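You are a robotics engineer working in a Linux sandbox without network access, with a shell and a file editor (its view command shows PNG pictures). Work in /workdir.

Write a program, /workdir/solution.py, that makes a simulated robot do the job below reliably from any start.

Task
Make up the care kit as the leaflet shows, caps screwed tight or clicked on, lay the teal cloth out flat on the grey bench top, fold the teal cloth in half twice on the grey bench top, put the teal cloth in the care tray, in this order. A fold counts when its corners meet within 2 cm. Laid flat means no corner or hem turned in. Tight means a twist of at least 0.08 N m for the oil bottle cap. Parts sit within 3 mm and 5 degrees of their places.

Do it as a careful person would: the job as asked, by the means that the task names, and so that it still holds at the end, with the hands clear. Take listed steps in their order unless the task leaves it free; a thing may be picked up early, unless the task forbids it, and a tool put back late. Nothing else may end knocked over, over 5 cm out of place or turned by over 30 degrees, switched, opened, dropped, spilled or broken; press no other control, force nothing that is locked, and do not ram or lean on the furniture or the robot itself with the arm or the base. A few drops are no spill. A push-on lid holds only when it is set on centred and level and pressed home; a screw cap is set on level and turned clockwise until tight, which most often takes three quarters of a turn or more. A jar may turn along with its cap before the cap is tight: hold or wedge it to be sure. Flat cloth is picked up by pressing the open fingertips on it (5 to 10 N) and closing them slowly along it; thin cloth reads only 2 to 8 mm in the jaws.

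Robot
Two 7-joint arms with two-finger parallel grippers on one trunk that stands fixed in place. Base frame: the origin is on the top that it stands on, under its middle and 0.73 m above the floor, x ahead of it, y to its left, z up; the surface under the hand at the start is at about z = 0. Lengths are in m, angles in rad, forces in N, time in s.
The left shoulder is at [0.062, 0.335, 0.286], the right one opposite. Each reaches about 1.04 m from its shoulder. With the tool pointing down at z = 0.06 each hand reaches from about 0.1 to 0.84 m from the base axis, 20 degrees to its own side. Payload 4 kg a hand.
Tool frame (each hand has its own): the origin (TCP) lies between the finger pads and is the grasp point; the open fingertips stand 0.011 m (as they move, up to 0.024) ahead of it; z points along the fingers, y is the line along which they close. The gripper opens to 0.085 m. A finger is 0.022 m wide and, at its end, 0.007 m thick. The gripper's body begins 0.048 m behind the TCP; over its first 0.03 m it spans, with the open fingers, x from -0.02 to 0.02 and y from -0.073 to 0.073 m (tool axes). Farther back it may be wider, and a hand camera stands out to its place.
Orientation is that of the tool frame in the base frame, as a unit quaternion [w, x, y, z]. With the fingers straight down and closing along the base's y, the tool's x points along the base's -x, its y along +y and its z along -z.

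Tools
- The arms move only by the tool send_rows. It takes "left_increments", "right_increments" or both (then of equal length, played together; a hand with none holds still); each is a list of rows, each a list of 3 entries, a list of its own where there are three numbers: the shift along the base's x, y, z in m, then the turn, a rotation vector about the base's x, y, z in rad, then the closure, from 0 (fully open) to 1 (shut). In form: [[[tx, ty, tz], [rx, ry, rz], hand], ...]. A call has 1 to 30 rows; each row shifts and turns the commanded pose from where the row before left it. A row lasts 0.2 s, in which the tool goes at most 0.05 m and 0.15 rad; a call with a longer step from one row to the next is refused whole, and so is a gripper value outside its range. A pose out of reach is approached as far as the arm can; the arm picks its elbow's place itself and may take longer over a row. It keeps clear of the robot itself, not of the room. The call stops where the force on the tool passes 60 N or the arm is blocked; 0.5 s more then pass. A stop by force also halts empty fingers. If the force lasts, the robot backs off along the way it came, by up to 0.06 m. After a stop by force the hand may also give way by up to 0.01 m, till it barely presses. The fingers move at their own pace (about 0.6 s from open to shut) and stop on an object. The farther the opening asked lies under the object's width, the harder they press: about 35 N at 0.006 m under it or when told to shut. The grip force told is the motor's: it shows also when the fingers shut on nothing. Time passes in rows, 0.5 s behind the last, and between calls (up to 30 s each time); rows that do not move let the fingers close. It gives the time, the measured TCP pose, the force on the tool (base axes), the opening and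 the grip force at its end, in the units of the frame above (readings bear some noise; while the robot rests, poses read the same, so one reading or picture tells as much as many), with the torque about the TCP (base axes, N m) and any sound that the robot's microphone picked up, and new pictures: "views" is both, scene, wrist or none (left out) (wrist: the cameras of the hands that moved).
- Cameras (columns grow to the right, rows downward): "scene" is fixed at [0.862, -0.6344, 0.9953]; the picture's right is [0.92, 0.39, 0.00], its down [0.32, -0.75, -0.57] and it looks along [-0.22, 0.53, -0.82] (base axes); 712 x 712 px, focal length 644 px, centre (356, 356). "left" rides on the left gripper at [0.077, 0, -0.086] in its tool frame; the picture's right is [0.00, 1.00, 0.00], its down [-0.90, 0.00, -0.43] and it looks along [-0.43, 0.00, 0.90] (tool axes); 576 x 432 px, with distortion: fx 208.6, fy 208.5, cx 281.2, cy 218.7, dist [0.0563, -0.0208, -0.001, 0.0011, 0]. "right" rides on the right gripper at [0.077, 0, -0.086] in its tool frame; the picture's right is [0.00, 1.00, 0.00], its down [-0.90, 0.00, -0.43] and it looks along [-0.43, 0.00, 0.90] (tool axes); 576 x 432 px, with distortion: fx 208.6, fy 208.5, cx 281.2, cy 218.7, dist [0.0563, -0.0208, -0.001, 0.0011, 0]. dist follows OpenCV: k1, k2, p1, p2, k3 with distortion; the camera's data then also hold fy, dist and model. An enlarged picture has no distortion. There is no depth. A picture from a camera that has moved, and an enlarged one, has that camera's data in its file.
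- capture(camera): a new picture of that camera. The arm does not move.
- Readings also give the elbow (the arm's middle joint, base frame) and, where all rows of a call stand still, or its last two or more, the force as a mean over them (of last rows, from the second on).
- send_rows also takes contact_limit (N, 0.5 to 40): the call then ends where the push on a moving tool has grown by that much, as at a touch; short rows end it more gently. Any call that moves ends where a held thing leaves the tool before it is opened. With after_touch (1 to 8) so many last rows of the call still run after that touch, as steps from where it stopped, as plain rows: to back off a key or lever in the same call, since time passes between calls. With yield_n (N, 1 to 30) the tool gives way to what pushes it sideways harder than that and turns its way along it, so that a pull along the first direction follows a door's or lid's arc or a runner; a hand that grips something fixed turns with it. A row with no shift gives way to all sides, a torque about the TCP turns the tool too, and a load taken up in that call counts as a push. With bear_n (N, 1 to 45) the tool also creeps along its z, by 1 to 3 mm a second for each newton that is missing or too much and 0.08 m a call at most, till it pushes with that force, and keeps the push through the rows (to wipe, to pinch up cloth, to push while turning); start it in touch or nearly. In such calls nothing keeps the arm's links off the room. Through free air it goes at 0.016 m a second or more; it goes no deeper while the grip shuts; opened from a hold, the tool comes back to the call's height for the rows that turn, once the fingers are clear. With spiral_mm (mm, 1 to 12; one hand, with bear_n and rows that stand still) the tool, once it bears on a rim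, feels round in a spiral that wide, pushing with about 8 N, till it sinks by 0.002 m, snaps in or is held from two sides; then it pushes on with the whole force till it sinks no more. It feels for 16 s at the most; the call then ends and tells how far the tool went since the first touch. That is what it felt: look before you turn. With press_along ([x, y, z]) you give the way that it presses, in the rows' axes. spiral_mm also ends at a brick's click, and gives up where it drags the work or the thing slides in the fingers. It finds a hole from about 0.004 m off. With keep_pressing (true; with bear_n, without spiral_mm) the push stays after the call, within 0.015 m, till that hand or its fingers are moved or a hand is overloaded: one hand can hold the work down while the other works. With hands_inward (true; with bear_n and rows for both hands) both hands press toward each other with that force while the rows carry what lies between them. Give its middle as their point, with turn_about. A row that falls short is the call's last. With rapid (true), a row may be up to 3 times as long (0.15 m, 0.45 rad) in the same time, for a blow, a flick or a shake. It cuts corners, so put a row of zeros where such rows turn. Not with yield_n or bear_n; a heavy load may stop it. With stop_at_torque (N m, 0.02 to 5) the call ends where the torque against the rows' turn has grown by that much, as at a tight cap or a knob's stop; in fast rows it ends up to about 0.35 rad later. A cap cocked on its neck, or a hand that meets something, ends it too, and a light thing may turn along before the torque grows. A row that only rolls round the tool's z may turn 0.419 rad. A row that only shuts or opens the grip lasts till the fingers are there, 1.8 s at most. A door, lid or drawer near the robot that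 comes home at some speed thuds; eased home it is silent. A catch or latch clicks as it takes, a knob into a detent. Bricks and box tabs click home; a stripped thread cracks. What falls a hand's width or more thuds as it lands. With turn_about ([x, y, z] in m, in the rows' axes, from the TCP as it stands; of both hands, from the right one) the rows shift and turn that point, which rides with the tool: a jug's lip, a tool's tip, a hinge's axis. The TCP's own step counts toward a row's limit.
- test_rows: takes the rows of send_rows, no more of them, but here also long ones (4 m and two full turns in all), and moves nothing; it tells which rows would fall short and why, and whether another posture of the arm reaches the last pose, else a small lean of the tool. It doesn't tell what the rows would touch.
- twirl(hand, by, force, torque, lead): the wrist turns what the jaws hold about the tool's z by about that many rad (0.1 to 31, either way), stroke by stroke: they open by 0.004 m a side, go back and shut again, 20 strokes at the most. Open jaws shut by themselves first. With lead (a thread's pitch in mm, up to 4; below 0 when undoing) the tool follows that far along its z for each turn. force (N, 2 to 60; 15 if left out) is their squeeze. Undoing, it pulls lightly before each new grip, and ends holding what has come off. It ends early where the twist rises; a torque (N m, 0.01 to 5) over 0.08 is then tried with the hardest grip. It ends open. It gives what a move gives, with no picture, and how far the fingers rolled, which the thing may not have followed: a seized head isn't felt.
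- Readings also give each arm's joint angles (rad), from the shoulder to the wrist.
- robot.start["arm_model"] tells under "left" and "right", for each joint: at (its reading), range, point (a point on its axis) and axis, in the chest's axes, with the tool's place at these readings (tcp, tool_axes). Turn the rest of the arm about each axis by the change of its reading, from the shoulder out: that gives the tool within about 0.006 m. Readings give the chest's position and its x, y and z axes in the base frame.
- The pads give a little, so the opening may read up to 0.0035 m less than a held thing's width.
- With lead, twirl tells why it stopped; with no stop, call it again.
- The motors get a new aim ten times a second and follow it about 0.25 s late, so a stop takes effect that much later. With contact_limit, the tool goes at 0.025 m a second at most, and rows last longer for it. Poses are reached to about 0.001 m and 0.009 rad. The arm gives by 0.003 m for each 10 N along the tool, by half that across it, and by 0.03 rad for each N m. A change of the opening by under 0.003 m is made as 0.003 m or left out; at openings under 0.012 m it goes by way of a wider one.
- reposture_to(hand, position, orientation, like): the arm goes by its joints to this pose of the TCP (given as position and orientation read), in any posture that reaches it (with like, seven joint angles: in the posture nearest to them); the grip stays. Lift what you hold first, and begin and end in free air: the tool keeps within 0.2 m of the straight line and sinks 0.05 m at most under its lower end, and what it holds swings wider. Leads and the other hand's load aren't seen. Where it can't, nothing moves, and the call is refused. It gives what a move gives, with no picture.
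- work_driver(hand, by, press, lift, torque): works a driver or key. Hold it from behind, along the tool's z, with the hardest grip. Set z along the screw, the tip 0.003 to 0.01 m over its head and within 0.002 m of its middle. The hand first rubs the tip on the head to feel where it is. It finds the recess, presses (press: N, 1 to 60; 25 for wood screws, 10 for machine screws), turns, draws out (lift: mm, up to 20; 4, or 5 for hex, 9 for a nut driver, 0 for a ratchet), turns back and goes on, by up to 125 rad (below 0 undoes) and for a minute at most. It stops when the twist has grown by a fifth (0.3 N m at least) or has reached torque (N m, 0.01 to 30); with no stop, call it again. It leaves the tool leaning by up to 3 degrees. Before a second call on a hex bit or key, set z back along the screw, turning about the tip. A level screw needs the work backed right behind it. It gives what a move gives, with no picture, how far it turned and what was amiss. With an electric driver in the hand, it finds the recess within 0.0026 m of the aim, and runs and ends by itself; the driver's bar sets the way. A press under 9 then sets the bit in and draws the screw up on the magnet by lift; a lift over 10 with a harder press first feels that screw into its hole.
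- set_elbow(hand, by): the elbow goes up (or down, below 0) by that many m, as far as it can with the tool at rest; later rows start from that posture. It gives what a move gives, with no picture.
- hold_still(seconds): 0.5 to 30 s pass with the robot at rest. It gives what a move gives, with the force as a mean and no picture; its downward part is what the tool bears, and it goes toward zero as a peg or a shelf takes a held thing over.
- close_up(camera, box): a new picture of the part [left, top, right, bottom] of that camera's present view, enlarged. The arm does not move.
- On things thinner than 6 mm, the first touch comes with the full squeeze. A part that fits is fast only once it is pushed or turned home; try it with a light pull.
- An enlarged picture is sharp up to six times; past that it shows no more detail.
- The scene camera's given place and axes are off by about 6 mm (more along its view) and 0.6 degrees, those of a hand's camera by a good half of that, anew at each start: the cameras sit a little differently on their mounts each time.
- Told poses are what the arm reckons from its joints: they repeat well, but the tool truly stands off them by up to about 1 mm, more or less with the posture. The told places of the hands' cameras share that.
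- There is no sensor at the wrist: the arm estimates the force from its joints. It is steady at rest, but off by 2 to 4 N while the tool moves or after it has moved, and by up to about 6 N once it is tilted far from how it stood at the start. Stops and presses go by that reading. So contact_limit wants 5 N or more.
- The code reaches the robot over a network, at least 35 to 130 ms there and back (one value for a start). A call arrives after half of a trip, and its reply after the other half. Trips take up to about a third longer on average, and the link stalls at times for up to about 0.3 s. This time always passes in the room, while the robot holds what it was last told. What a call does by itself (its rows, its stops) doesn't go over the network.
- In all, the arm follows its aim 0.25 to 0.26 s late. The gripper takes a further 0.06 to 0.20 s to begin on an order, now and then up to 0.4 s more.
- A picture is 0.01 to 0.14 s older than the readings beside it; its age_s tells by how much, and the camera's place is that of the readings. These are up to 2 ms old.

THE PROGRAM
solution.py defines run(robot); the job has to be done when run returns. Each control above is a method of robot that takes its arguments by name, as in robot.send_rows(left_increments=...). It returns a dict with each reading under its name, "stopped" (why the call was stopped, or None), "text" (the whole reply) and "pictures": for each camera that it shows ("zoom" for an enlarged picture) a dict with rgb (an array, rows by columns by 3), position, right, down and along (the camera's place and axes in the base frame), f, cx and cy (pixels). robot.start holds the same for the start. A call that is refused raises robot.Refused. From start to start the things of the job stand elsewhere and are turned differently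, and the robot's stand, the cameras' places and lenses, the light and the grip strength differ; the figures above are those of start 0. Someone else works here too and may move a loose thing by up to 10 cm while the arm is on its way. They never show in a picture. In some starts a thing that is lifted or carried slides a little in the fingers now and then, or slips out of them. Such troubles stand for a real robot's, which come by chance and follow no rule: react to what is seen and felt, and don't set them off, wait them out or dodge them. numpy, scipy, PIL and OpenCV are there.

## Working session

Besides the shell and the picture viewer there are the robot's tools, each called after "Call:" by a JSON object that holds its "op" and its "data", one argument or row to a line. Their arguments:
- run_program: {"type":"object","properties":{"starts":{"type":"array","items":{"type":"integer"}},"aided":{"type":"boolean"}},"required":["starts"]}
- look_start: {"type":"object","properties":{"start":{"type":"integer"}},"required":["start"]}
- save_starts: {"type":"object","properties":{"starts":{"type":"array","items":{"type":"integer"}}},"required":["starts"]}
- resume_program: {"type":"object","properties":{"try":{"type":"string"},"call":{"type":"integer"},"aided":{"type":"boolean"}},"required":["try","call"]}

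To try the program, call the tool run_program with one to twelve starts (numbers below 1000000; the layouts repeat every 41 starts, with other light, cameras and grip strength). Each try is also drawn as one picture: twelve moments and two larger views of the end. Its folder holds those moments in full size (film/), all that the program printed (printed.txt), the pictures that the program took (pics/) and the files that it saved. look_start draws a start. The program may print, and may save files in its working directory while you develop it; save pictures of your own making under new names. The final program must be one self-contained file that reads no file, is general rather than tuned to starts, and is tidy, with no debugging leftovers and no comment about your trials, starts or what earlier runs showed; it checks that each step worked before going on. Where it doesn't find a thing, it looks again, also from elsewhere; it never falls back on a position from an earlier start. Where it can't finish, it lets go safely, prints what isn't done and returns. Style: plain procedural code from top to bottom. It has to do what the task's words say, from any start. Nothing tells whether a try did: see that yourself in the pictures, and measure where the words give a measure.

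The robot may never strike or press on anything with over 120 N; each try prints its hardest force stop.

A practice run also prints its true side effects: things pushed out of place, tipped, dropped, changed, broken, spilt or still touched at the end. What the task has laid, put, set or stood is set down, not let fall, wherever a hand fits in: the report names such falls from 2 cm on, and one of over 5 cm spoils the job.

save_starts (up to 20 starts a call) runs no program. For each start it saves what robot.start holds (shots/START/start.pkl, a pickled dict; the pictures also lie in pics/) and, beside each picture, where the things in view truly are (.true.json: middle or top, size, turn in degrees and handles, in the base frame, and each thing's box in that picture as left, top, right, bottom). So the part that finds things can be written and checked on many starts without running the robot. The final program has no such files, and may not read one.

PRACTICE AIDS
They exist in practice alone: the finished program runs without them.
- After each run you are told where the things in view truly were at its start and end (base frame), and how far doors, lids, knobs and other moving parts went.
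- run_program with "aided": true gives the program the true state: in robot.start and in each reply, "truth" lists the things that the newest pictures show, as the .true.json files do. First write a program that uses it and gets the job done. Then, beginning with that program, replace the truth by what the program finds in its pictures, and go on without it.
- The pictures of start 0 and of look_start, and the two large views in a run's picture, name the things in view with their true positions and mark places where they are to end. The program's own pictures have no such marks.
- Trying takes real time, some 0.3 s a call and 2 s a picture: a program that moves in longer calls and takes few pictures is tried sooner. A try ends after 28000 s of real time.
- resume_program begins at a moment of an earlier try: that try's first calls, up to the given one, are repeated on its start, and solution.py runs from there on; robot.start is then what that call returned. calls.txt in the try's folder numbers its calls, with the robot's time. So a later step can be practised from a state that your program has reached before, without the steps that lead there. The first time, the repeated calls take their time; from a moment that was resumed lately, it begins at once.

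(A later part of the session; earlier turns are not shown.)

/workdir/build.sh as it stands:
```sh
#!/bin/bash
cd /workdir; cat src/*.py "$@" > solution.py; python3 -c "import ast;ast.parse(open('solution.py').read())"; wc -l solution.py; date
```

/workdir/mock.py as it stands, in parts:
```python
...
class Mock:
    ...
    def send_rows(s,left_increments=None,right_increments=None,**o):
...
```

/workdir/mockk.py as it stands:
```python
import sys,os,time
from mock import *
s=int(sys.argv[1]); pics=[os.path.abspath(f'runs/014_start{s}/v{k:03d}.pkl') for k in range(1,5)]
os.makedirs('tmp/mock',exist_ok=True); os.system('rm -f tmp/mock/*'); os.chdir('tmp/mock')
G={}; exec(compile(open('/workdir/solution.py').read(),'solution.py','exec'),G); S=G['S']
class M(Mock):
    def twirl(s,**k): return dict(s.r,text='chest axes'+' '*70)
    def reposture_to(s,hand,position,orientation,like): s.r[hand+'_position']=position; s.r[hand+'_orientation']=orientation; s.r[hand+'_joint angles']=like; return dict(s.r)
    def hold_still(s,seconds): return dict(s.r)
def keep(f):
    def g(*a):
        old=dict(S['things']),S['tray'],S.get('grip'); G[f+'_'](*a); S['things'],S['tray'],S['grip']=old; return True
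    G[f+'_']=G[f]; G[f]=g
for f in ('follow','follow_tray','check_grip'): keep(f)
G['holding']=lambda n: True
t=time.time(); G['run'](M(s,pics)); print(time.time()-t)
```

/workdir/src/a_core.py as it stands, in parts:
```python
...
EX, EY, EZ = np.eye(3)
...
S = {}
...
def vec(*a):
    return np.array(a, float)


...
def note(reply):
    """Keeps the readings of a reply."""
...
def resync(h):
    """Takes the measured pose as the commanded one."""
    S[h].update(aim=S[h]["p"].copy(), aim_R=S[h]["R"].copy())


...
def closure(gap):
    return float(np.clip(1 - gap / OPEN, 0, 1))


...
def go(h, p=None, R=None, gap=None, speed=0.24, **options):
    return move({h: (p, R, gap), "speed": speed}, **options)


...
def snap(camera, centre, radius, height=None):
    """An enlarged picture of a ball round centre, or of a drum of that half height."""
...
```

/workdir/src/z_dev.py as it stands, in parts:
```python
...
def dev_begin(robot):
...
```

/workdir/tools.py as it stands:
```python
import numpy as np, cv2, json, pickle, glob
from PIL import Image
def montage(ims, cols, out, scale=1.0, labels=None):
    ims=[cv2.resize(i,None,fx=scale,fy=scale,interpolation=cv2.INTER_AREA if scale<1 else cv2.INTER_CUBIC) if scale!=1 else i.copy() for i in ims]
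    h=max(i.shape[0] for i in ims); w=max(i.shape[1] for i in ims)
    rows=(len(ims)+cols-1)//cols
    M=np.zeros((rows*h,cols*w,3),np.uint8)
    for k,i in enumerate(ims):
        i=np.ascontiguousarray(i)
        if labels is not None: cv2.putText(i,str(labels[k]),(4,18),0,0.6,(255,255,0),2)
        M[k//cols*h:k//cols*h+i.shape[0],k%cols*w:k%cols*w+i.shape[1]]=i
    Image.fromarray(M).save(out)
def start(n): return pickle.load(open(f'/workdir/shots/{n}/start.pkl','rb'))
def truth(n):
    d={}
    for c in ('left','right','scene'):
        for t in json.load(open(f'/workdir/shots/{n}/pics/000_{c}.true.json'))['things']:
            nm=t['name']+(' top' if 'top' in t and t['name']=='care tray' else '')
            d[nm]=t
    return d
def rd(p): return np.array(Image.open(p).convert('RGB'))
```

```bash
cd /workdir
grep -v "snap\|^END" runs/015_start7/log.txt | grep "^[A-Z]\|stop\|click\|sound" | cut -c1-330
```

```text
TRAY [0.5226, 0.2925, 0.0001] 1.567 0.9971 (0.1413 0.4323 0.0654 0.9971) [-0.001, 0.0007, 0.0013, -0.0031, -0.003, 0.0041]
FOUND oil bottle 1.3046 [0.4762, 0.4636, 0.0079] [0.0037, -0.0007, 1.0]
FOUND tin 1.4186 [0.6912, 0.4556, 0.0071] [0.2634, 0.0074, 0.9646]
FOUND tin lid 1.3939 [0.6244, 0.6167, 0.0005] [0.0055, -0.0001, 1.0]
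FOUND oil bottle cap 1.218 [0.4762, 0.5377, 0.0083] [0.0283, 0.0255, 0.9993]
FOUND soap bottle cap 1.3699 [0.5367, 0.6021, 0.0004] [0.0063, -0.0615, 0.9981]
FOUND soap bottle 1.2474 [0.5606, 0.4636, 0.0084] [-0.0007, -0.0001, 1.0]
PLAN oil bottle 0.0945 0.0 0.0618 [-0.0001, 0.0001, -1.0] -179.9392
FOLLOW oil bottle 1.4379 [0.3629, -0.2571, -0.0284] [-0.0025, 0.0138, -0.0356]
FOLLOW oil bottle 1.3575 [-0.1059, -0.2572, -0.0822] [-0.0038, 0.0465, -0.1242]
GRIP oil bottle 0.0418 [1.1, -0.5, 1.6]
INHAND oil bottle 0.8849 [0.7858, 0.7644, 0.1553] [-0.0746, -0.1765, 0.1629]
INHAND2 oil bottle 0.8853 [0.7405, 0.8579, 0.0003] [-0.0, -0.0, 0.1723]
TRAY 0.8801 [0.2272, 0.3466, 0.0464] 0.0013
AIM [0.1354, 1.1091, 0.2328] [0.0451, -0.3243, 0.3895]
AIM [0.5577, -0.4195, -0.2718] [-0.1153, 0.1623, -0.097]
  mv t=30.9 w=50 (l 1 [0.4252, 0.23, 0.1029] e [0.6, 0.0, 21.4] gap 0.0418 F [-0.2, 0.1, -1.2] q7 -1.55 OFF) stopped in row 1 (left hand): the force on the tool changed by as much as was asked; the commanded pose now lies on the row's line, as far along as the tool got
DEPTH oil bottle [0.2577, -0.4195, 18.1282] stopped in row 1 (left hand): the force on the tool changed by as much as was asked; the commanded pose now lies on the row's line, as far along as the tool got
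  mv t=36.0 w=57 (l 2 [0.4226, 0.2338, 0.0847] e [-2.6, 3.8, -18.2] gap 0.0418 F [0.7, -0.1, 1.6] q7 -1.522 OFF) stopped in row 2 (left hand): it sank and bears again, or is held from two sides; the commanded pose is now the measured one
DEPTH oil bottle [-1.7861, 3.4893, -0.0673] stopped in row 2 (left hand): it sank and bears again, or is held from two sides; the commanded pose is now the measured one
PLAN soap bottle 0.0019 0.0 0.0559 [0.0, -0.0, -1.0] -92.017
FOLLOW soap bottle 1.2385 [-0.074, 0.0519, 0.0049] [-0.004, -0.0017, 0.0]
FOLLOW soap bottle 1.1843 [-0.1928, 0.161, -0.0003] [-0.0073, 0.0063, -0.0]
GRIP soap bottle 0.036 [0.3, -1.1, 0.0]
INHAND soap bottle 0.6956 [0.3402, 1.0132, -0.1092] [0.1405, 0.3326, -0.0]
INHAND2 soap bottle 0.6297 [0.5549, 0.8673, 0.0008] [0.0, 0.0, 0.0]
TRAY 0.7349 [-1.0023, 1.1347, 0.0611] -0.4844
AIM [0.8127, 0.3146, 0.0045] [-0.0885, 0.0001, 0.0531]
AIM [-0.3873, -0.1854, -0.2955] [-0.0885, 0.0001, 0.0531]
  mv t=51.2 w=83 (l 1 [0.4238, 0.29, 0.0753] e [0.6, -0.4, 3.4] gap 0.036 F [0.7, 0.2, 1.4] q7 -1.311 ) stopped in row 1 (left hand): the force on the tool changed by as much as was asked; the commanded pose now lies on the row's line, as far along as the tool got
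DEPTH soap bottle [-0.0873, -0.3854, 0.1045] stopped in row 1 (left hand): the force on the tool changed by as much as was asked; the commanded pose now lies on the row's line, as far along as the tool got
PLAN tin 0.7846 24.0 0.0741 [0.1417, -0.1013, -0.9847] -12.885
FOLLOW tin 1.5 [0.0397, 0.3764, 0.1071] [0.2236, -0.7577, -0.0551]
FOLLOW tin 1.5 [0.1224, 0.01, -0.1932] [0.1216, -0.2083, -0.0307]
GRIP tin 0.0536 [0.1, 0.8, -0.3]
INHAND tin 1.0104 [0.9314, 0.6729, -0.103] [-0.053, -0.0636, 0.0]
INHAND2 tin 1.008 [0.6893, 0.7212, -0.0002] [-0.0, 0.0, 0.0]
TRAY 0.7028 [-0.1026, -0.238, -0.2414] -0.0658
AIM [0.4819, 0.5988, 0.1177] [0.3284, -0.1696, -0.0259]
AIM [0.2624, -0.0983, 0.3591] [-0.0696, -0.4046, 0.0248]
  mv t=68.2 w=114 (l 1 [0.4243, 0.3576, 0.0495] e [-0.2, -0.8, 2.6] gap 0.0536 F [-1.3, 0.3, 2.0] q7 -0.534 ) stopped in row 1 (left hand): the force on the tool changed by as much as was asked; the commanded pose now lies on the row's line, as far along as the tool got
DEPTH tin [-0.2328, -1.0121, 0.661] stopped in row 1 (left hand): the force on the tool changed by as much as was asked; the commanded pose now lies on the row's line, as far along as the tool got
PLAN oil bottle cap 0.2637 0.0 0.0486 [-0.0, -0.0, -1.0] -97.153
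FOLLOW oil bottle cap 1.2046 [-0.0163, -0.0853, 0.0066] [0.0007, 0.0002, 0.0]
FOLLOW oil bottle cap 1.2495 [0.0724, -0.2118, 0.0089] [0.0001, 0.0003, 0.0]
GRIP oil bottle cap 0.0288 [0.4, -0.6, 0.6]
INHAND oil bottle cap 1.0788 [-0.2897, 0.9322, 1.2252] [-0.0132, -1.3784, 0.0]
INHAND2 oil bottle cap 0.7998 [0.3594, 0.8699, 0.0003] [-0.0, -0.0, 0.0]
TRAY 0.9183 [0.3234, 0.3376, 0.147] 0.1095
AIM [0.2045, -0.2745, 0.2048] [0.0899, -0.0811, 0.3334]
AIM [0.0976, 0.218, 0.2047] [0.09, -0.0805, -0.1529]
  mv t=82.6 w=143 (l 1 [0.4234, 0.2323, 0.1302] e [0.6, 0.3, 8.2] gap 0.0288 F [0.4, -0.9, 1.2] q7 -1.581 ) stopped in row 1 (left hand): the force on the tool changed by as much as was asked; the commanded pose now lies on the row's line, as far along as the tool got
DEPTH oil bottle cap [-0.0392, 0.5554, 5.6025] stopped in row 1 (left hand): the force on the tool changed by as much as was asked; the commanded pose now lies on the row's line, as far along as the tool got
TWIRL s rolled: 12.008
PLAN soap bottle cap 0.2739 0.0 0.0459 [-0.0, 0.0, -1.0] -235.3745
FOLLOW soap bottle cap 1.3715 [-0.366, -0.6646, 0.0076] [-0.0009, -0.0011, -0.0]
FOLLOW soap bottle cap 1.3932 [-0.1623, -0.1029, 0.012] [-0.0007, -0.0009, -0.0]
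GRIP soap bottle cap 0.026 [0.2, -1.6, 0.8]
INHAND soap bottle cap 1.0432 [-0.4916, -0.8553, 0.7337] [0.0076, 0.7985, -0.0]
INHAND2 soap bottle cap 0.9895 [0.1134, -0.8183, 0.0005] [0.0, 0.0, -0.0]
TRAY 0.7242 [-0.5784, -0.6857, 0.3058] -0.0349
AIM [0.6515, -0.7051, -0.1939] [-0.1151, 0.1613, -0.1181]
AIM [-0.2158, 0.4736, -0.1854] [0.0441, -0.3256, 0.0448]
  mv t=147.1 w=244 (l 1 [0.4238, 0.2898, 0.1137] e [0.6, 0.2, 3.4] gap 0.026 F [1.1, -1.1, 2.5] q7 1.199 ) stopped in row 1 (left hand): the force on the tool changed by as much as was asked; the commanded pose now lies on the row's line, as far along as the tool got
DEPTH soap bottle cap [0.3842, 0.7736, 0.3146] stopped in row 1 (left hand): the force on the tool changed by as much as was asked; the commanded pose now lies on the row's line, as far along as the tool got
DEPTH soap bottle cap [0.5856, 0.1711, -0.9854] None
DEPTH soap bottle cap [1.9022, 0.2884, -1.6788] None
PLAN tin lid 0.2671 0.0 0.0743 [-0.0, 0.0, -1.0] 89.1166
FOLLOW tin lid 1.2324 [-0.0161, -0.5248, 0.0285] [0.0025, 0.0013, -0.0]
FOLLOW tin lid 1.266 [-0.2306, -0.1509, 0.0514] [0.0074, 0.0024, -0.0]
GRIP tin lid 0.0539 [0.5, -0.6, 0.0]
INHAND tin lid 0.7981 [-1.7466, -0.3911, 0.8413] [-0.0359, -6.3322, -0.0]
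INHAND2 tin lid 0.6825 [0.4715, -0.4447, -0.0001] [-0.0, -0.0, 0.0]
TRAY 0.6823 [0.0678, 0.1913, -0.3222] 0.0071
AIM [0.3705, -0.5763, -0.7037] [-0.0705, 0.162, 0.037]
AIM [-0.298, 0.3549, 0.4977] [0.0101, 0.0805, 0.037]
  mv t=168.4 w=286 (l 1 [0.4249, 0.3532, 0.0596] e [1.1, 0.2, 5.8] gap 0.0539 F [0.8, -0.3, 2.6] q7 1.319 ) stopped in row 1 (left hand): the force on the tool changed by as much as was asked; the commanded pose now lies on the row's line, as far along as the tool got
DEPTH tin lid [0.102, 1.0549, 3.0977] stopped in row 1 (left hand): the force on the tool changed by as much as was asked; the commanded pose now lies on the row's line, as far along as the tool got
DEPTH tin lid [0.402, 0.7549, 1.7977] None
DEPTH tin lid [0.9651, 0.5172, -0.4994] None
```

```bash
cd /workdir && for s in 7 13 18 1; do echo == $s; grep "^DEPTH\|^TWIRL\|^INHAND \|^TRAY\|^FAIL\|^PLAN\|^GRIP" runs/015_start$s/log.txt | sed 's/stopped in row . (left hand)://; s/; the commanded.*//' | cut -c1-130 | tail -n +2 | ( [ $s = 7 ] && grep TWIRL || cat ); done; grep -i "twirl" -A3 runs/015_start7/calls.txt | cut -c1-400;  ls runs/015_start7 | head -80 | tr '\n' ' '
```

```text
== 7
TWIRL s rolled: 12.008
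== 13
PLAN oil bottle 0.1535 0.0 0.0618 [0.0002, 0.0002, -1.0] -207.084
GRIP oil bottle 0.042 [-0.4, 0.9, 2.4]
INHAND oil bottle 0.8773 [0.2039, 0.3647, 0.3405] [-0.2353, -0.3652, 0.0382]
TRAY 0.9375 [0.0095, -0.2187, 0.0175] -0.0757
DEPTH oil bottle [-0.264, 0.2239, 0.0185]  the force on the tool changed by as much as was asked
PLAN soap bottle 0.0265 0.0 0.0559 [0.0, -0.0001, -1.0] -161.0773
GRIP soap bottle 0.0355 [-0.1, 0.4, 1.4]
INHAND soap bottle 0.743 [-1.1203, 0.8005, 0.318] [-0.6105, 0.1144, 0.0]
TRAY 0.8061 [0.4113, -0.0523, -0.0186] 0.0595
DEPTH soap bottle [-0.5707, 0.5015, 17.2064]  the force on the tool changed by as much as was asked
DEPTH soap bottle [1.8853, -0.7256, 0.1028] None
PLAN tin 0.008 0.0 0.0741 [0.0001, 0.0, -1.0] -193.9382
GRIP tin 0.054 [-1.0, 0.3, 1.4]
INHAND tin 1.0139 [-0.1344, 0.3415, 0.441] [-0.2183, -0.1578, 0.0]
TRAY 0.7422 [0.7592, 1.443, -0.0012] 0.0618
DEPTH tin [0.2907, 0.4042, 0.4576]  the force on the tool changed by as much as was asked
PLAN oil bottle cap 0.4689 0.0 0.0486 [-0.0014, -0.4346, -0.9006] 89.8213
GRIP oil bottle cap 0.0288 [-0.8, 1.2, 0.4]
INHAND oil bottle cap 1.1388 [1.1803, 0.732, 0.726] [-0.025, -0.5269, -0.0]
TRAY 0.868 [-0.3635, -0.1607, -0.258] 0.0293
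DEPTH oil bottle cap [0.647, -0.5798, 11.314]  the force on the tool changed by as much as was asked
TWIRL s rolled: 12.008
PLAN soap bottle cap 0.2986 0.0 0.0459 [0.0, 0.0, -1.0] 38.9002
GRIP soap bottle cap 0.026 [-0.3, 1.8, 1.8]
INHAND soap bottle cap 1.1039 [-0.0313, -1.1286, 0.8957] [0.0095, 0.2583, 0.0]
TRAY 0.8878 [-0.7531, 0.176, 0.5715] -0.1495
DEPTH soap bottle cap [0.7903, -0.5501, 0.533]  the force on the tool changed by as much as was asked
DEPTH soap bottle cap [1.6238, -0.3911, -0.9737] None
DEPTH soap bottle cap [2.3325, -0.583, -4.7723] None
PLAN tin lid 0.3751 0.0 0.0743 [0.0033, -0.1902, -0.9817] -268.9989
GRIP tin lid 0.0548 [-0.7, 0.5, 1.5]
INHAND tin lid 0.7199 [0.574, 1.4596, 1.5386] [0.1881, 0.7652, 0.0]
TRAY 0.7568 [1.7382, 0.0945, -0.1203] -0.0884
DEPTH tin lid [0.3419, 0.4312, 3.0181]  the force on the tool changed by as much as was asked
DEPTH tin lid [2.2876, 0.1288, -1.5877] None
DEPTH tin lid [4.7174, -0.0155, -13.2974] None
== 18
PLAN oil bottle 0.0993 0.0 0.0618 [-0.0001, 0.0001, -1.0] 0.2883
GRIP oil bottle 0.042 [0.9, 0.3, 1.1]
INHAND oil bottle 1.0062 [1.7221, -1.2856, 0.16] [0.0703, -0.0553, 0.0271]
TRAY 0.9979 [0.0268, 0.164, -0.0417] -0.0347
DEPTH oil bottle [0.2884, -0.4115, -0.0084]  the force on the tool changed by as much as was asked
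PLAN soap bottle 0.0055 0.0 0.0559 [-0.0, -0.0001, -1.0] -99.1009
GRIP soap bottle 0.0356 [0.8, -0.8, 1.4]
INHAND soap bottle 0.7759 [0.0606, -1.355, -0.0681] [0.1984, 0.1373, 0.0]
TRAY 0.7898 [-0.1734, 0.2045, 0.0968] 0.0182
DEPTH soap bottle [0.5199, 0.3259, 0.0578] None
PLAN tin 0.0079 0.0 0.0741 [0.0001, 0.0, -1.0] -87.054
GRIP tin 0.054 [-0.6, -0.9, 3.9]
INHAND tin 1.0463 [-0.2282, -0.9897, 0.4689] [0.0398, -0.2613, 0.0]
TRAY 0.8418 [0.2839, 0.07, -0.1397] -0.0084
DEPTH tin [0.1219, -0.4275, 0.3387]  the force on the tool changed by as much as was asked
PLAN oil bottle cap 0.6368 12.0 0.0486 [0.03, -0.1183, -0.9925] -215.299
GRIP oil bottle cap 0.0288 [0.0, -2.0, 1.8]
INHAND oil bottle cap 0.9556 [-0.4551, 0.8469, 0.4062] [-0.0494, -0.6543, 0.0]
TRAY 0.8609 [0.2692, -0.1605, -0.0584] 0.1102
DEPTH oil bottle cap [-0.2757, 0.2194, 6.2913]  the force on the tool changed by as much as was asked
TWIRL s rolled: 6.597
PLAN soap bottle cap 0.3206 0.0 0.0459 [0.0, 0.0, -1.0] 27.3456
GRIP soap bottle cap 0.026 [0.2, -0.3, 2.5]
INHAND soap bottle cap 1.1422 [0.9122, 0.4419, 0.7636] [0.0217, 0.7417, 0.0]
TRAY 0.151 [-0.5326, -0.9851, -0.151] -1.2641
TRAY [0.5535, 0.2909, -0.0004] 1.4156 0.906 (0.0611 0.437 0.0516 0.906) None
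TRAY [0.5535, 0.291, -0.0001] 1.4154 0.8692 (0.063 0.382 0.0568 0.8692) None
TRAY [0.5536, 0.291, -0.0004] 1.4157 0.9189 (0.1159 0.4358 0.0482 0.9189) None
FAILED not found: soap bottle cap
== 1
PLAN oil bottle 1.7781 36.0 0.0618 [0.2156, -0.002, -0.9765] -179.7819
GRIP oil bottle 0.0421 [2.5, 0.0, 1.7]
INHAND oil bottle 1.1042 [1.9668, 0.3686, -0.8063] [0.0922, -0.6162, 0.0249]
TRAY 0.8032 [-0.8556, -0.2971, -0.0122] -0.0894
DEPTH oil bottle [0.2887, -0.3459, 1.3942]  the force on the tool changed by as much as was asked
PLAN soap bottle 0.0049 0.0 0.0559 [-0.0, 0.0001, -1.0] -172.5041
GRIP soap bottle 0.0359 [1.9, -1.5, -0.7]
INHAND soap bottle 0.7843 [-1.2382, -0.2091, -0.0119] [-0.0938, 0.1073, 0.0]
TRAY 0.7317 [0.2179, 1.2188, -0.1276] 0.1048
DEPTH soap bottle [-0.3949, 0.0363, 0.3505]  the force on the tool changed by as much as was asked
PLAN tin 0.0071 0.0 0.0741 [0.0001, 0.0001, -1.0] -183.4789
GRIP tin 0.054 [0.4, -0.1, 1.3]
INHAND tin 0.9883 [-0.0938, 0.4547, 0.1559] [-0.194, -0.0806, -0.0]
TRAY 0.7798 [-0.2163, 0.1351, -0.0599] -0.0475
DEPTH tin [0.1313, 0.2718, 0.3838] None
PLAN oil bottle cap 0.9893 24.0 0.0486 [-0.0011, 0.0449, -0.999] -88.5549
GRIP oil bottle cap 0.0284 [1.6, -0.6, -0.8]
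INHAND oil bottle cap 1.1577 [2.2935, 0.3736, -0.4978] [-0.0037, -2.9899, 0.0]
TRAY 0.8753 [-0.4887, -1.4208, 0.0561] 0.0722
DEPTH oil bottle cap [0.3446, -0.4711, 7.2359]  the force on the tool changed by as much as was asked
TWIRL s rolled: 0.052
PLAN soap bottle cap 0.2555 0.0 0.0459 [0.0, 0.0, -1.0] -186.5597
GRIP soap bottle cap 0.0257 [1.8, -2.2, 0.6]
INHAND soap bottle cap 1.1966 [-0.9312, 0.115, 0.986] [-0.0116, 0.8978, 0.0]
TRAY 0.776 [1.3881, -0.6835, 0.3288] 0.3797
DEPTH soap bottle cap [0.7054, -0.0348, 0.5639] None
DEPTH soap bottle cap [1.0167, -0.03, -0.7339] None
DEPTH soap bottle cap [1.9277, 0.2721, -4.4313] None
PLAN tin lid 0.2783 0.0 0.0743 [-0.0, 0.0001, -1.0] -183.2966
GRIP tin lid 0.0551 [0.8, 1.0, 1.5]
INHAND tin lid 0.742 [-1.4391, 0.1377, 0.9084] [-0.0718, -0.5976, -0.0]
TRAY 0.7693 [0.0332, 0.1922, -0.2171] -0.0431
DEPTH tin lid [0.2793, -0.5393, 3.2299]  the force on the tool changed by as much as was asked
DEPTH tin lid [1.0238, -0.1809, 0.7296] None
DEPTH tin lid [2.7513, 0.0093, -11.4709] None
77 131.3 s twirl
78 132.5 s send_rows
79 133.7 s send_rows
80 133.8 s close_up
calls.txt d007_hand.png d013_hand.png d019_hand.png d025_hand.png d031_hand.png d037_hand.png film film.png log.txt pics printed.txt solution.py v001.pkl v001.png v002.pkl v002.png v003.pkl v003.png v004.pkl v004.png v005.pkl v005.png v006.pkl v006.png v007.pkl v007.png v008.pkl v008.png v009.pkl v009.png v010.pkl v010.png v011.pkl v011.png v012.pkl v012.png v013.pkl v013.png v014.pkl v014.png v015.pkl v015.png v016.pkl v016.png v017.pkl v017.png v018.pkl v018.png v019.pkl v019.png v020.pkl v020.png v021.pkl v021.png v022.pkl v022.png v023.pkl v023.png v024.pkl v024.png v025.pkl v025.png v026.pkl v026.png v027.pkl v027.png v028.pkl v028.png v029.pkl v029.png v030.pkl v030.png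 v031.pkl v031.png v032.pkl v032.png v033.pkl v033.png v034.pkl 
```

```bash
cd /workdir && python3 - <<'E'
from tools import *
ims=[rd(f) for s in (7,1) for f in sorted(glob.glob(f'runs/015_start{s}/d*_hand.png'))]
ims=[np.clip(i*1.3,0,255).astype(np.uint8) for i in ims]
montage(ims,4,'tmp/m.png',0.85)
E
```

```text
(no output)
```

View /workdir/tmp/m.png

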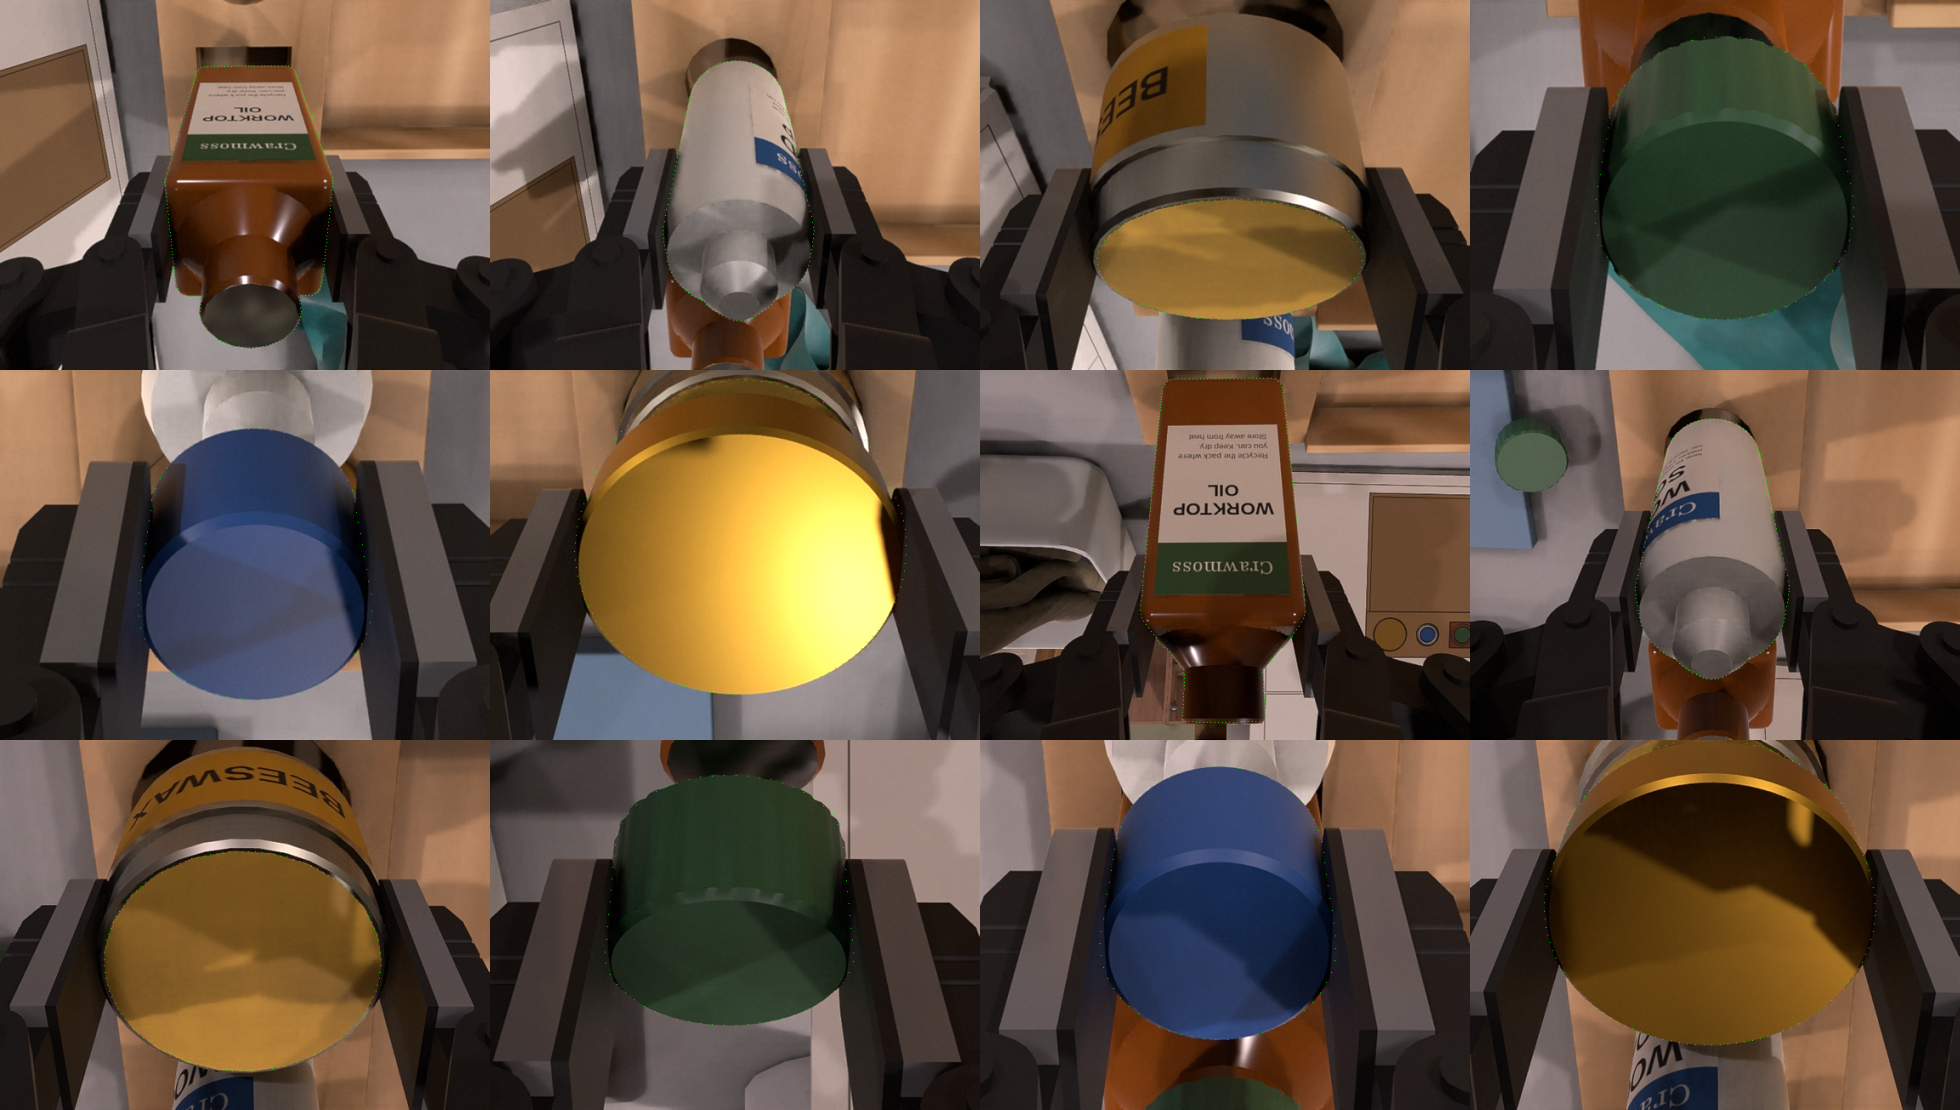

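```bash
cd /workdir && ls runs/015_start7/pics | head; ls runs/015_start7/film; sed -n 72,80p runs/015_start7/calls.txt; grep -n "TWIRL" -A4 -B2 runs/015_start{7,13,18,1}/log.txt | cut -c1-260
```

```text
000_left.json
000_left.png
000_right.json
000_right.png
000_scene.json
000_scene.png
005_zoom.json
005_zoom.png
007_zoom.json
007_zoom.png
00_0s.png
01_11s.png
02_23s.png
03_36s.png
04_47s.png
05_60s.png
06_65s.png
07_76s.png
08_131s.png
09_147s.png
10_165s.png
11_177s.png
72 79.6 s close_up
73 80.3 s send_rows
74 81.1 s send_rows
75 81.2 s close_up
76 82.6 s send_rows
77 131.3 s twirl
78 132.5 s send_rows
79 133.7 s send_rows
80 133.8 s close_up
runs/015_start7/log.txt-119-  mv t=82.6 w=143 (l 1 [0.4234, 0.2323, 0.1302] e [0.6, 0.3, 8.2] gap 0.0288 F [0.4, -0.9, 1.2] q7 -1.581 ) stopped in row 1 (left hand): the force on the tool changed by as much as was asked; the commanded pose now lies on the row'
runs/015_start7/log.txt-120-DEPTH oil bottle cap [-0.0392, 0.5554, 5.6025] stopped in row 1 (left hand): the force on the tool changed by as much as was asked; the commanded pose now lies on the row's line, as far along as the tool got
runs/015_start7/log.txt:121:TWIRL s rolled: 12.008
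runs/015_start7/log.txt-122-strokes: 5 [0.4225, 0.2324, 0.1253]
runs/015_start7/log.txt-123-  mv t=132.5 w=216 (l 1 [0.4225, 0.2324, 0.1253] e [0.0, 0.0, 0.0] gap 0.0384 F [0.9, -1.1, -0.3] q7 0.541 )
runs/015_start7/log.txt-124-  mv t=133.7 w=217 (l 3 [0.4224, 0.2309, 0.2005] e [-0.4, 0.2, 0.2] gap 0.0384 F [0.9, -0.5, -1.0] q7 0.611 )
runs/015_start7/log.txt-125-  snap 28 left
--
runs/015_start13/log.txt-119-  mv t=97.7 w=182 (l 1 [0.4978, 0.3426, 0.1355] e [0.0, -0.5, 13.5] gap 0.0288 F [-0.4, 0.7, -1.6] q7 0.278 ) stopped in row 1 (left hand): the force on the tool changed by as much as was asked; the commanded pose now lies on the r
runs/015_start13/log.txt-120-DEPTH oil bottle cap [0.647, -0.5798, 11.314] stopped in row 1 (left hand): the force on the tool changed by as much as was asked; the commanded pose now lies on the row's line, as far along as the tool got
runs/015_start13/log.txt:121:TWIRL s rolled: 12.008
runs/015_start13/log.txt-122-strokes: 5 [0.4964, 0.3441, 0.1321]
runs/015_start13/log.txt-123-  mv t=147.3 w=258 (l 1 [0.4964, 0.3441, 0.132] e [0.0, 0.0, -0.1] gap 0.0389 F [-0.2, 1.0, 1.5] q7 2.201 )
runs/015_start13/log.txt-124-  mv t=148.6 w=259 (l 3 [0.4967, 0.3456, 0.2075] e [0.5, 0.5, 0.5] gap 0.0389 F [-0.5, 1.1, -0.2] q7 2.29 )
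runs/015_start13/log.txt-125-  snap 28 left
--
runs/015_start18/log.txt-117-  mv t=91.9 w=152 (l 1 [0.4555, 0.2382, 0.1311] e [0.6, -0.2, 8.9] gap 0.0284 F [0.3, -0.4, 1.8] q7 1.176 ) stopped in row 1 (left hand): the force on the tool changed by as much as was asked; the commanded pose now lies on the row
runs/015_start18/log.txt-118-DEPTH oil bottle cap [-0.2757, 0.2194, 6.2913] stopped in row 1 (left hand): the force on the tool changed by as much as was asked; the commanded pose now lies on the row's line, as far along as the tool got
runs/015_start18/log.txt:119:TWIRL s rolled: 6.597
runs/015_start18/log.txt-120-strokes: 4
runs/015_start18/log.txt-121-stopped: the grip shut on nothing [0.453, 0.2251, 0.1418]
runs/015_start18/log.txt-122-  mv t=143.4 w=223 (l 1 [0.453, 0.2253, 0.1416] e [0.0, 0.2, -0.2] gap 0.0388 F [0.9, -1.7, 1.2] q7 1.422 )
runs/015_start18/log.txt-123-  mv t=145.3 w=225 (l 3 [0.4514, 0.2106, 0.2135] e [0.3, 0.8, -1.5] gap 0.0388 F [1.4, -0.6, 0.3] q7 1.494 )
--
runs/015_start1/log.txt-117-  mv t=78.3 w=145 (l 1 [0.4462, 0.3955, 0.1341] e [0.8, -0.4, 10.7] gap 0.0284 F [3.0, -0.8, 0.3] q7 0.093 ) stopped in row 1 (left hand): the force on the tool changed by as much as was asked; the commanded pose now lies on the row
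runs/015_start1/log.txt-118-DEPTH oil bottle cap [0.3446, -0.4711, 7.2359] stopped in row 1 (left hand): the force on the tool changed by as much as was asked; the commanded pose now lies on the row's line, as far along as the tool got
runs/015_start1/log.txt:119:TWIRL s rolled: 0.052
runs/015_start1/log.txt-120-strokes: 2
runs/015_start1/log.txt-121-stopped: the twist at the wrist rose to the torque asked for [0.447, 0.3976, 0.1352]
runs/015_start1/log.txt-122-  mv t=91.0 w=166 (l 1 [0.447, 0.3977, 0.1351] e [0.0, 0.1, -0.1] gap 0.0383 F [2.7, -0.6, -2.2] q7 0.257 )
runs/015_start1/log.txt-123-  mv t=92.2 w=167 (l 3 [0.4763, 0.3978, 0.2038] e [-0.7, 0.2, -0.0] gap 0.0383 F [1.5, -0.6, -2.4] q7 0.264 )
```

```bash
cd /workdir && cat > exp/k3.py <<'E'
def spin(a,**o):
    n=int(np.ceil(abs(a)/0.3)); g=S['left']['grip']
    r=note(S['robot'].send_rows(left_increments=[[[0,0,0],[0,0,-a/n],g]]*n+[[[0,0,0],[0,0,0],g]]*2,**o)); resync('left')
    print('%.1f q7 %.2f z %.4f'%(r['clock'],S['left']['q'][6],S['left']['p'][2]),r['left_moment'],r['left_contact_force'],r['left_finger_gap'],(r['stopped'] or '')[:90],r['text'].split('chest axes')[1].split('\n',1)[1:])
    return r
def run(robot):
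    dev_begin(robot); S['left']['grip']=1.0
    for stroke in range(4):
        while S['left']['q'][6]<2.0:
            r=spin(0.9,bear_n=4,stop_at_torque=0.15)
            if r['stopped']: break
        if r['stopped']: break
        go('left',gap=0.04); spin(-5.0); go('left',gap=0.0)
    r=robot.hold_still(seconds=1); print(r['text'])
    for k in range(3): spin(0.05)
    r=robot.twirl(hand='left',by=2,force=30,torque=0.14,lead=3); print(r['text'].split('chest axes')[1], r['clock'])
    note(r); resync('left'); S['left']['grip']=closure(S['left']['gap']); go('left',S['left']['p']+0.1*EZ); snap('scene',vec(0.423,0.232,0.1),0.05)
E
./build.sh exp/k3.py
```

```text
1317 solution.py
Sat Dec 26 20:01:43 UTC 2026
```

Call:
{"op": "resume_program", "data": {
  "try": "015_start7",
  "call": 76,
  "aided": true
}}

```text
start 7: the program ran to its end; ended at 102 s after 12 calls; force stops 0; side effects: none; picture: runs/016_start7/film.png
truly, at the start (base frame, m): care tray middle [0.522, 0.293, 0.015], turned 90.0 degrees; beeswax tin middle [0.696, 0.457, 0.026], turned -31.0 degrees; wood soap bottle middle [0.56, 0.464, 0.054], turned 90.0 degrees; worktop oil bottle middle [0.476, 0.464, 0.061], turned 90.0 degrees; oil bottle cap middle [0.476, 0.538, 0.017], turned 90.0 degrees; soap bottle cap middle [0.536, 0.602, 0.01], turned 90.0 degrees; beeswax tin lid middle [0.624, 0.617, 0.007], turned 33.0 degrees; teal cloth middle [0.499, 0.015, 0.018], its own corners [[0.541, -0.095, 0.001], [0.521, 0.005, 0.002], [0.387, 0.109, 0.001], [0.567, 0.026, 0.01]], 23% lying open; grey bench top top [0.34, 0.113, 0.0], turned 90.0 degrees; care tray top [0.557, 0.293, 0.006], turned 90.0 degrees; worktop care leaflet middle [0.26, 0.112, 0.133],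 turned 90.0 degrees; care goods board middle [0.56, 0.5, 0.004], turned 90.0 degrees; laser bracket middle [0.76, 0.723, 0.311], slid to -0.0 (shut 0.0, open 0.16); beige shorts middle [0.217, 0.555, 0.037], its own corners (two of the hem, then the upper outer ends) [[0.226, 0.606, 0.005], [0.107, 0.599, 0.005], [0.094, 0.49, 0.009], [0.244, 0.465, 0.007]], the middle of its top edge [0.139, 0.536, 0.005], 19% lying open; clothes tub middle [0.205, 0.561, 0.03], turned -180.0 degrees; blue quick clamp release tab middle [0.507, 0.941, 0.163], slid to -0.0 (shut 0.0, open 0.004)
truly, at the end (base frame, m): care tray middle [0.521, 0.294, 0.015], turned 89.0 degrees; beeswax tin middle [0.425, 0.353, 0.026], turned -107.0 degrees; wood soap bottle middle [0.424, 0.291, 0.052], turned 92.0 degrees; worktop oil bottle middle [0.423, 0.232, 0.059], turned 179.0 degrees; oil bottle cap middle [0.423, 0.232, 0.111], turned -77.0 degrees; soap bottle cap middle [0.536, 0.602, 0.01], turned 90.0 degrees; beeswax tin lid middle [0.624, 0.617, 0.007], turned 33.0 degrees; teal cloth middle [0.499, 0.015, 0.018], its own corners [[0.541, -0.095, 0.001], [0.521, 0.005, 0.002], [0.387, 0.109, 0.001], [0.567, 0.026, 0.01]], 23% lying open; grey bench top top [0.34, 0.113, 0.0], turned 90.0 degrees; care tray top [0.556, 0.294, 0.006], turned 89.0 degrees; worktop care leaflet middle [0.26, 0.112, 0.133], turned 90.0 degrees; care goods board middle [0.56, 0.5, 0.004], turned 90.0 degrees; beige shorts middle [0.217, 0.555, 0.037], its own corners (two of the hem, then the upper outer ends) [[0.226, 0.606, 0.005], [0.107, 0.599, 0.005], [0.094, 0.49, 0.009], [0.244, 0.465, 0.007]], the middle of its top edge [0.139, 0.536, 0.005], 19% lying open; clothes tub middle [0.205, 0.561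, 0.03], turned -180.0 degrees
truly, parts that move: laser bracket slides from 0 (shut) to 160 (open) mm: -0 at the start, -0 to -0 on the way, -0 at the end; blue quick clamp release tab slides from 0 (shut) to 4 (open) mm: -0 at the start, -0 to -0 on the way, -0 at the end; laser pole crank turns from 0 (shut) to 2880 (open) degrees: -0 at the start, -0 to -0 on the way, -0 at the end
87.7 q7 -0.84 z 0.1299 [0.06, -0.11, -0.02] [0.3, -0.7, 1.3] 0.0288 stopped in row 4 (left hand): the torque grew by the amount asked; the commanded pose is n ['stopped in row 4 (left hand): the torque grew by the amount asked; the commanded pose is now the measured one']
clock: 89.3
left_position: [0.4233, 0.2318, 0.1299]
left_orientation: [-0.002, 0.943, 0.332, 0.002]
left_contact_force: [0.1, -0.8, 1.3]
left_mean force: [0.13, -0.77, 1.3]
left_moment: [0.06, -0.1, -0.01]
left_finger_gap: 0.0288
left_grip_force: 39.9
left_joint angles: [0.398, 0.403, 0.176, 2.009, -0.096, 0.735, -0.843]
left_elbow: [0.215, 0.2711, 0.6722]
right_position: [0.4496, -0.2198, 0.3296]
right_orientation: [-0.002, 0.707, 0.707, 0.002]
right_contact_force: [-0.2, 0.3, 1.1]
right_mean force: [-0.25, 0.37, 1.15]
right_moment: [-0.01, 0.0, 0.07]
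right_finger_gap: 0.0853
right_grip_force: 0.1
right_joint angles: [0.581, 0.23, 0.405, 1.536, -0.098, 1.393, 1.4]
right_elbow: [0.146, -0.2811, 0.695]
chest position: [0.0001, 0.0, 0.2859]
chest axes: [[1.0, 0.0, 0.0], [0.0, 1.0, 0.0], [0.0, 0.0, 1.0]]
90.4 q7 -0.80 z 0.1299 [-0.11, 0.07, 0.05] [0.2, -0.8, 0.1] 0.0288  []
91.6 q7 -0.76 z 0.1299 [-0.07, -0.16, 0.09] [0.0, -0.8, 1.0] 0.0288  []
92.7 q7 -0.72 z 0.1299 [-0.08, -0.13, 0.01] [0.2, -0.1, 0.7] 0.0288  []
: [[1.0, 0.0, 0.0], [0.0, 1.0, 0.0], [0.0, 0.0, 1.0]]
fingers rolled: 2.007
strokes: 2 100.4
```

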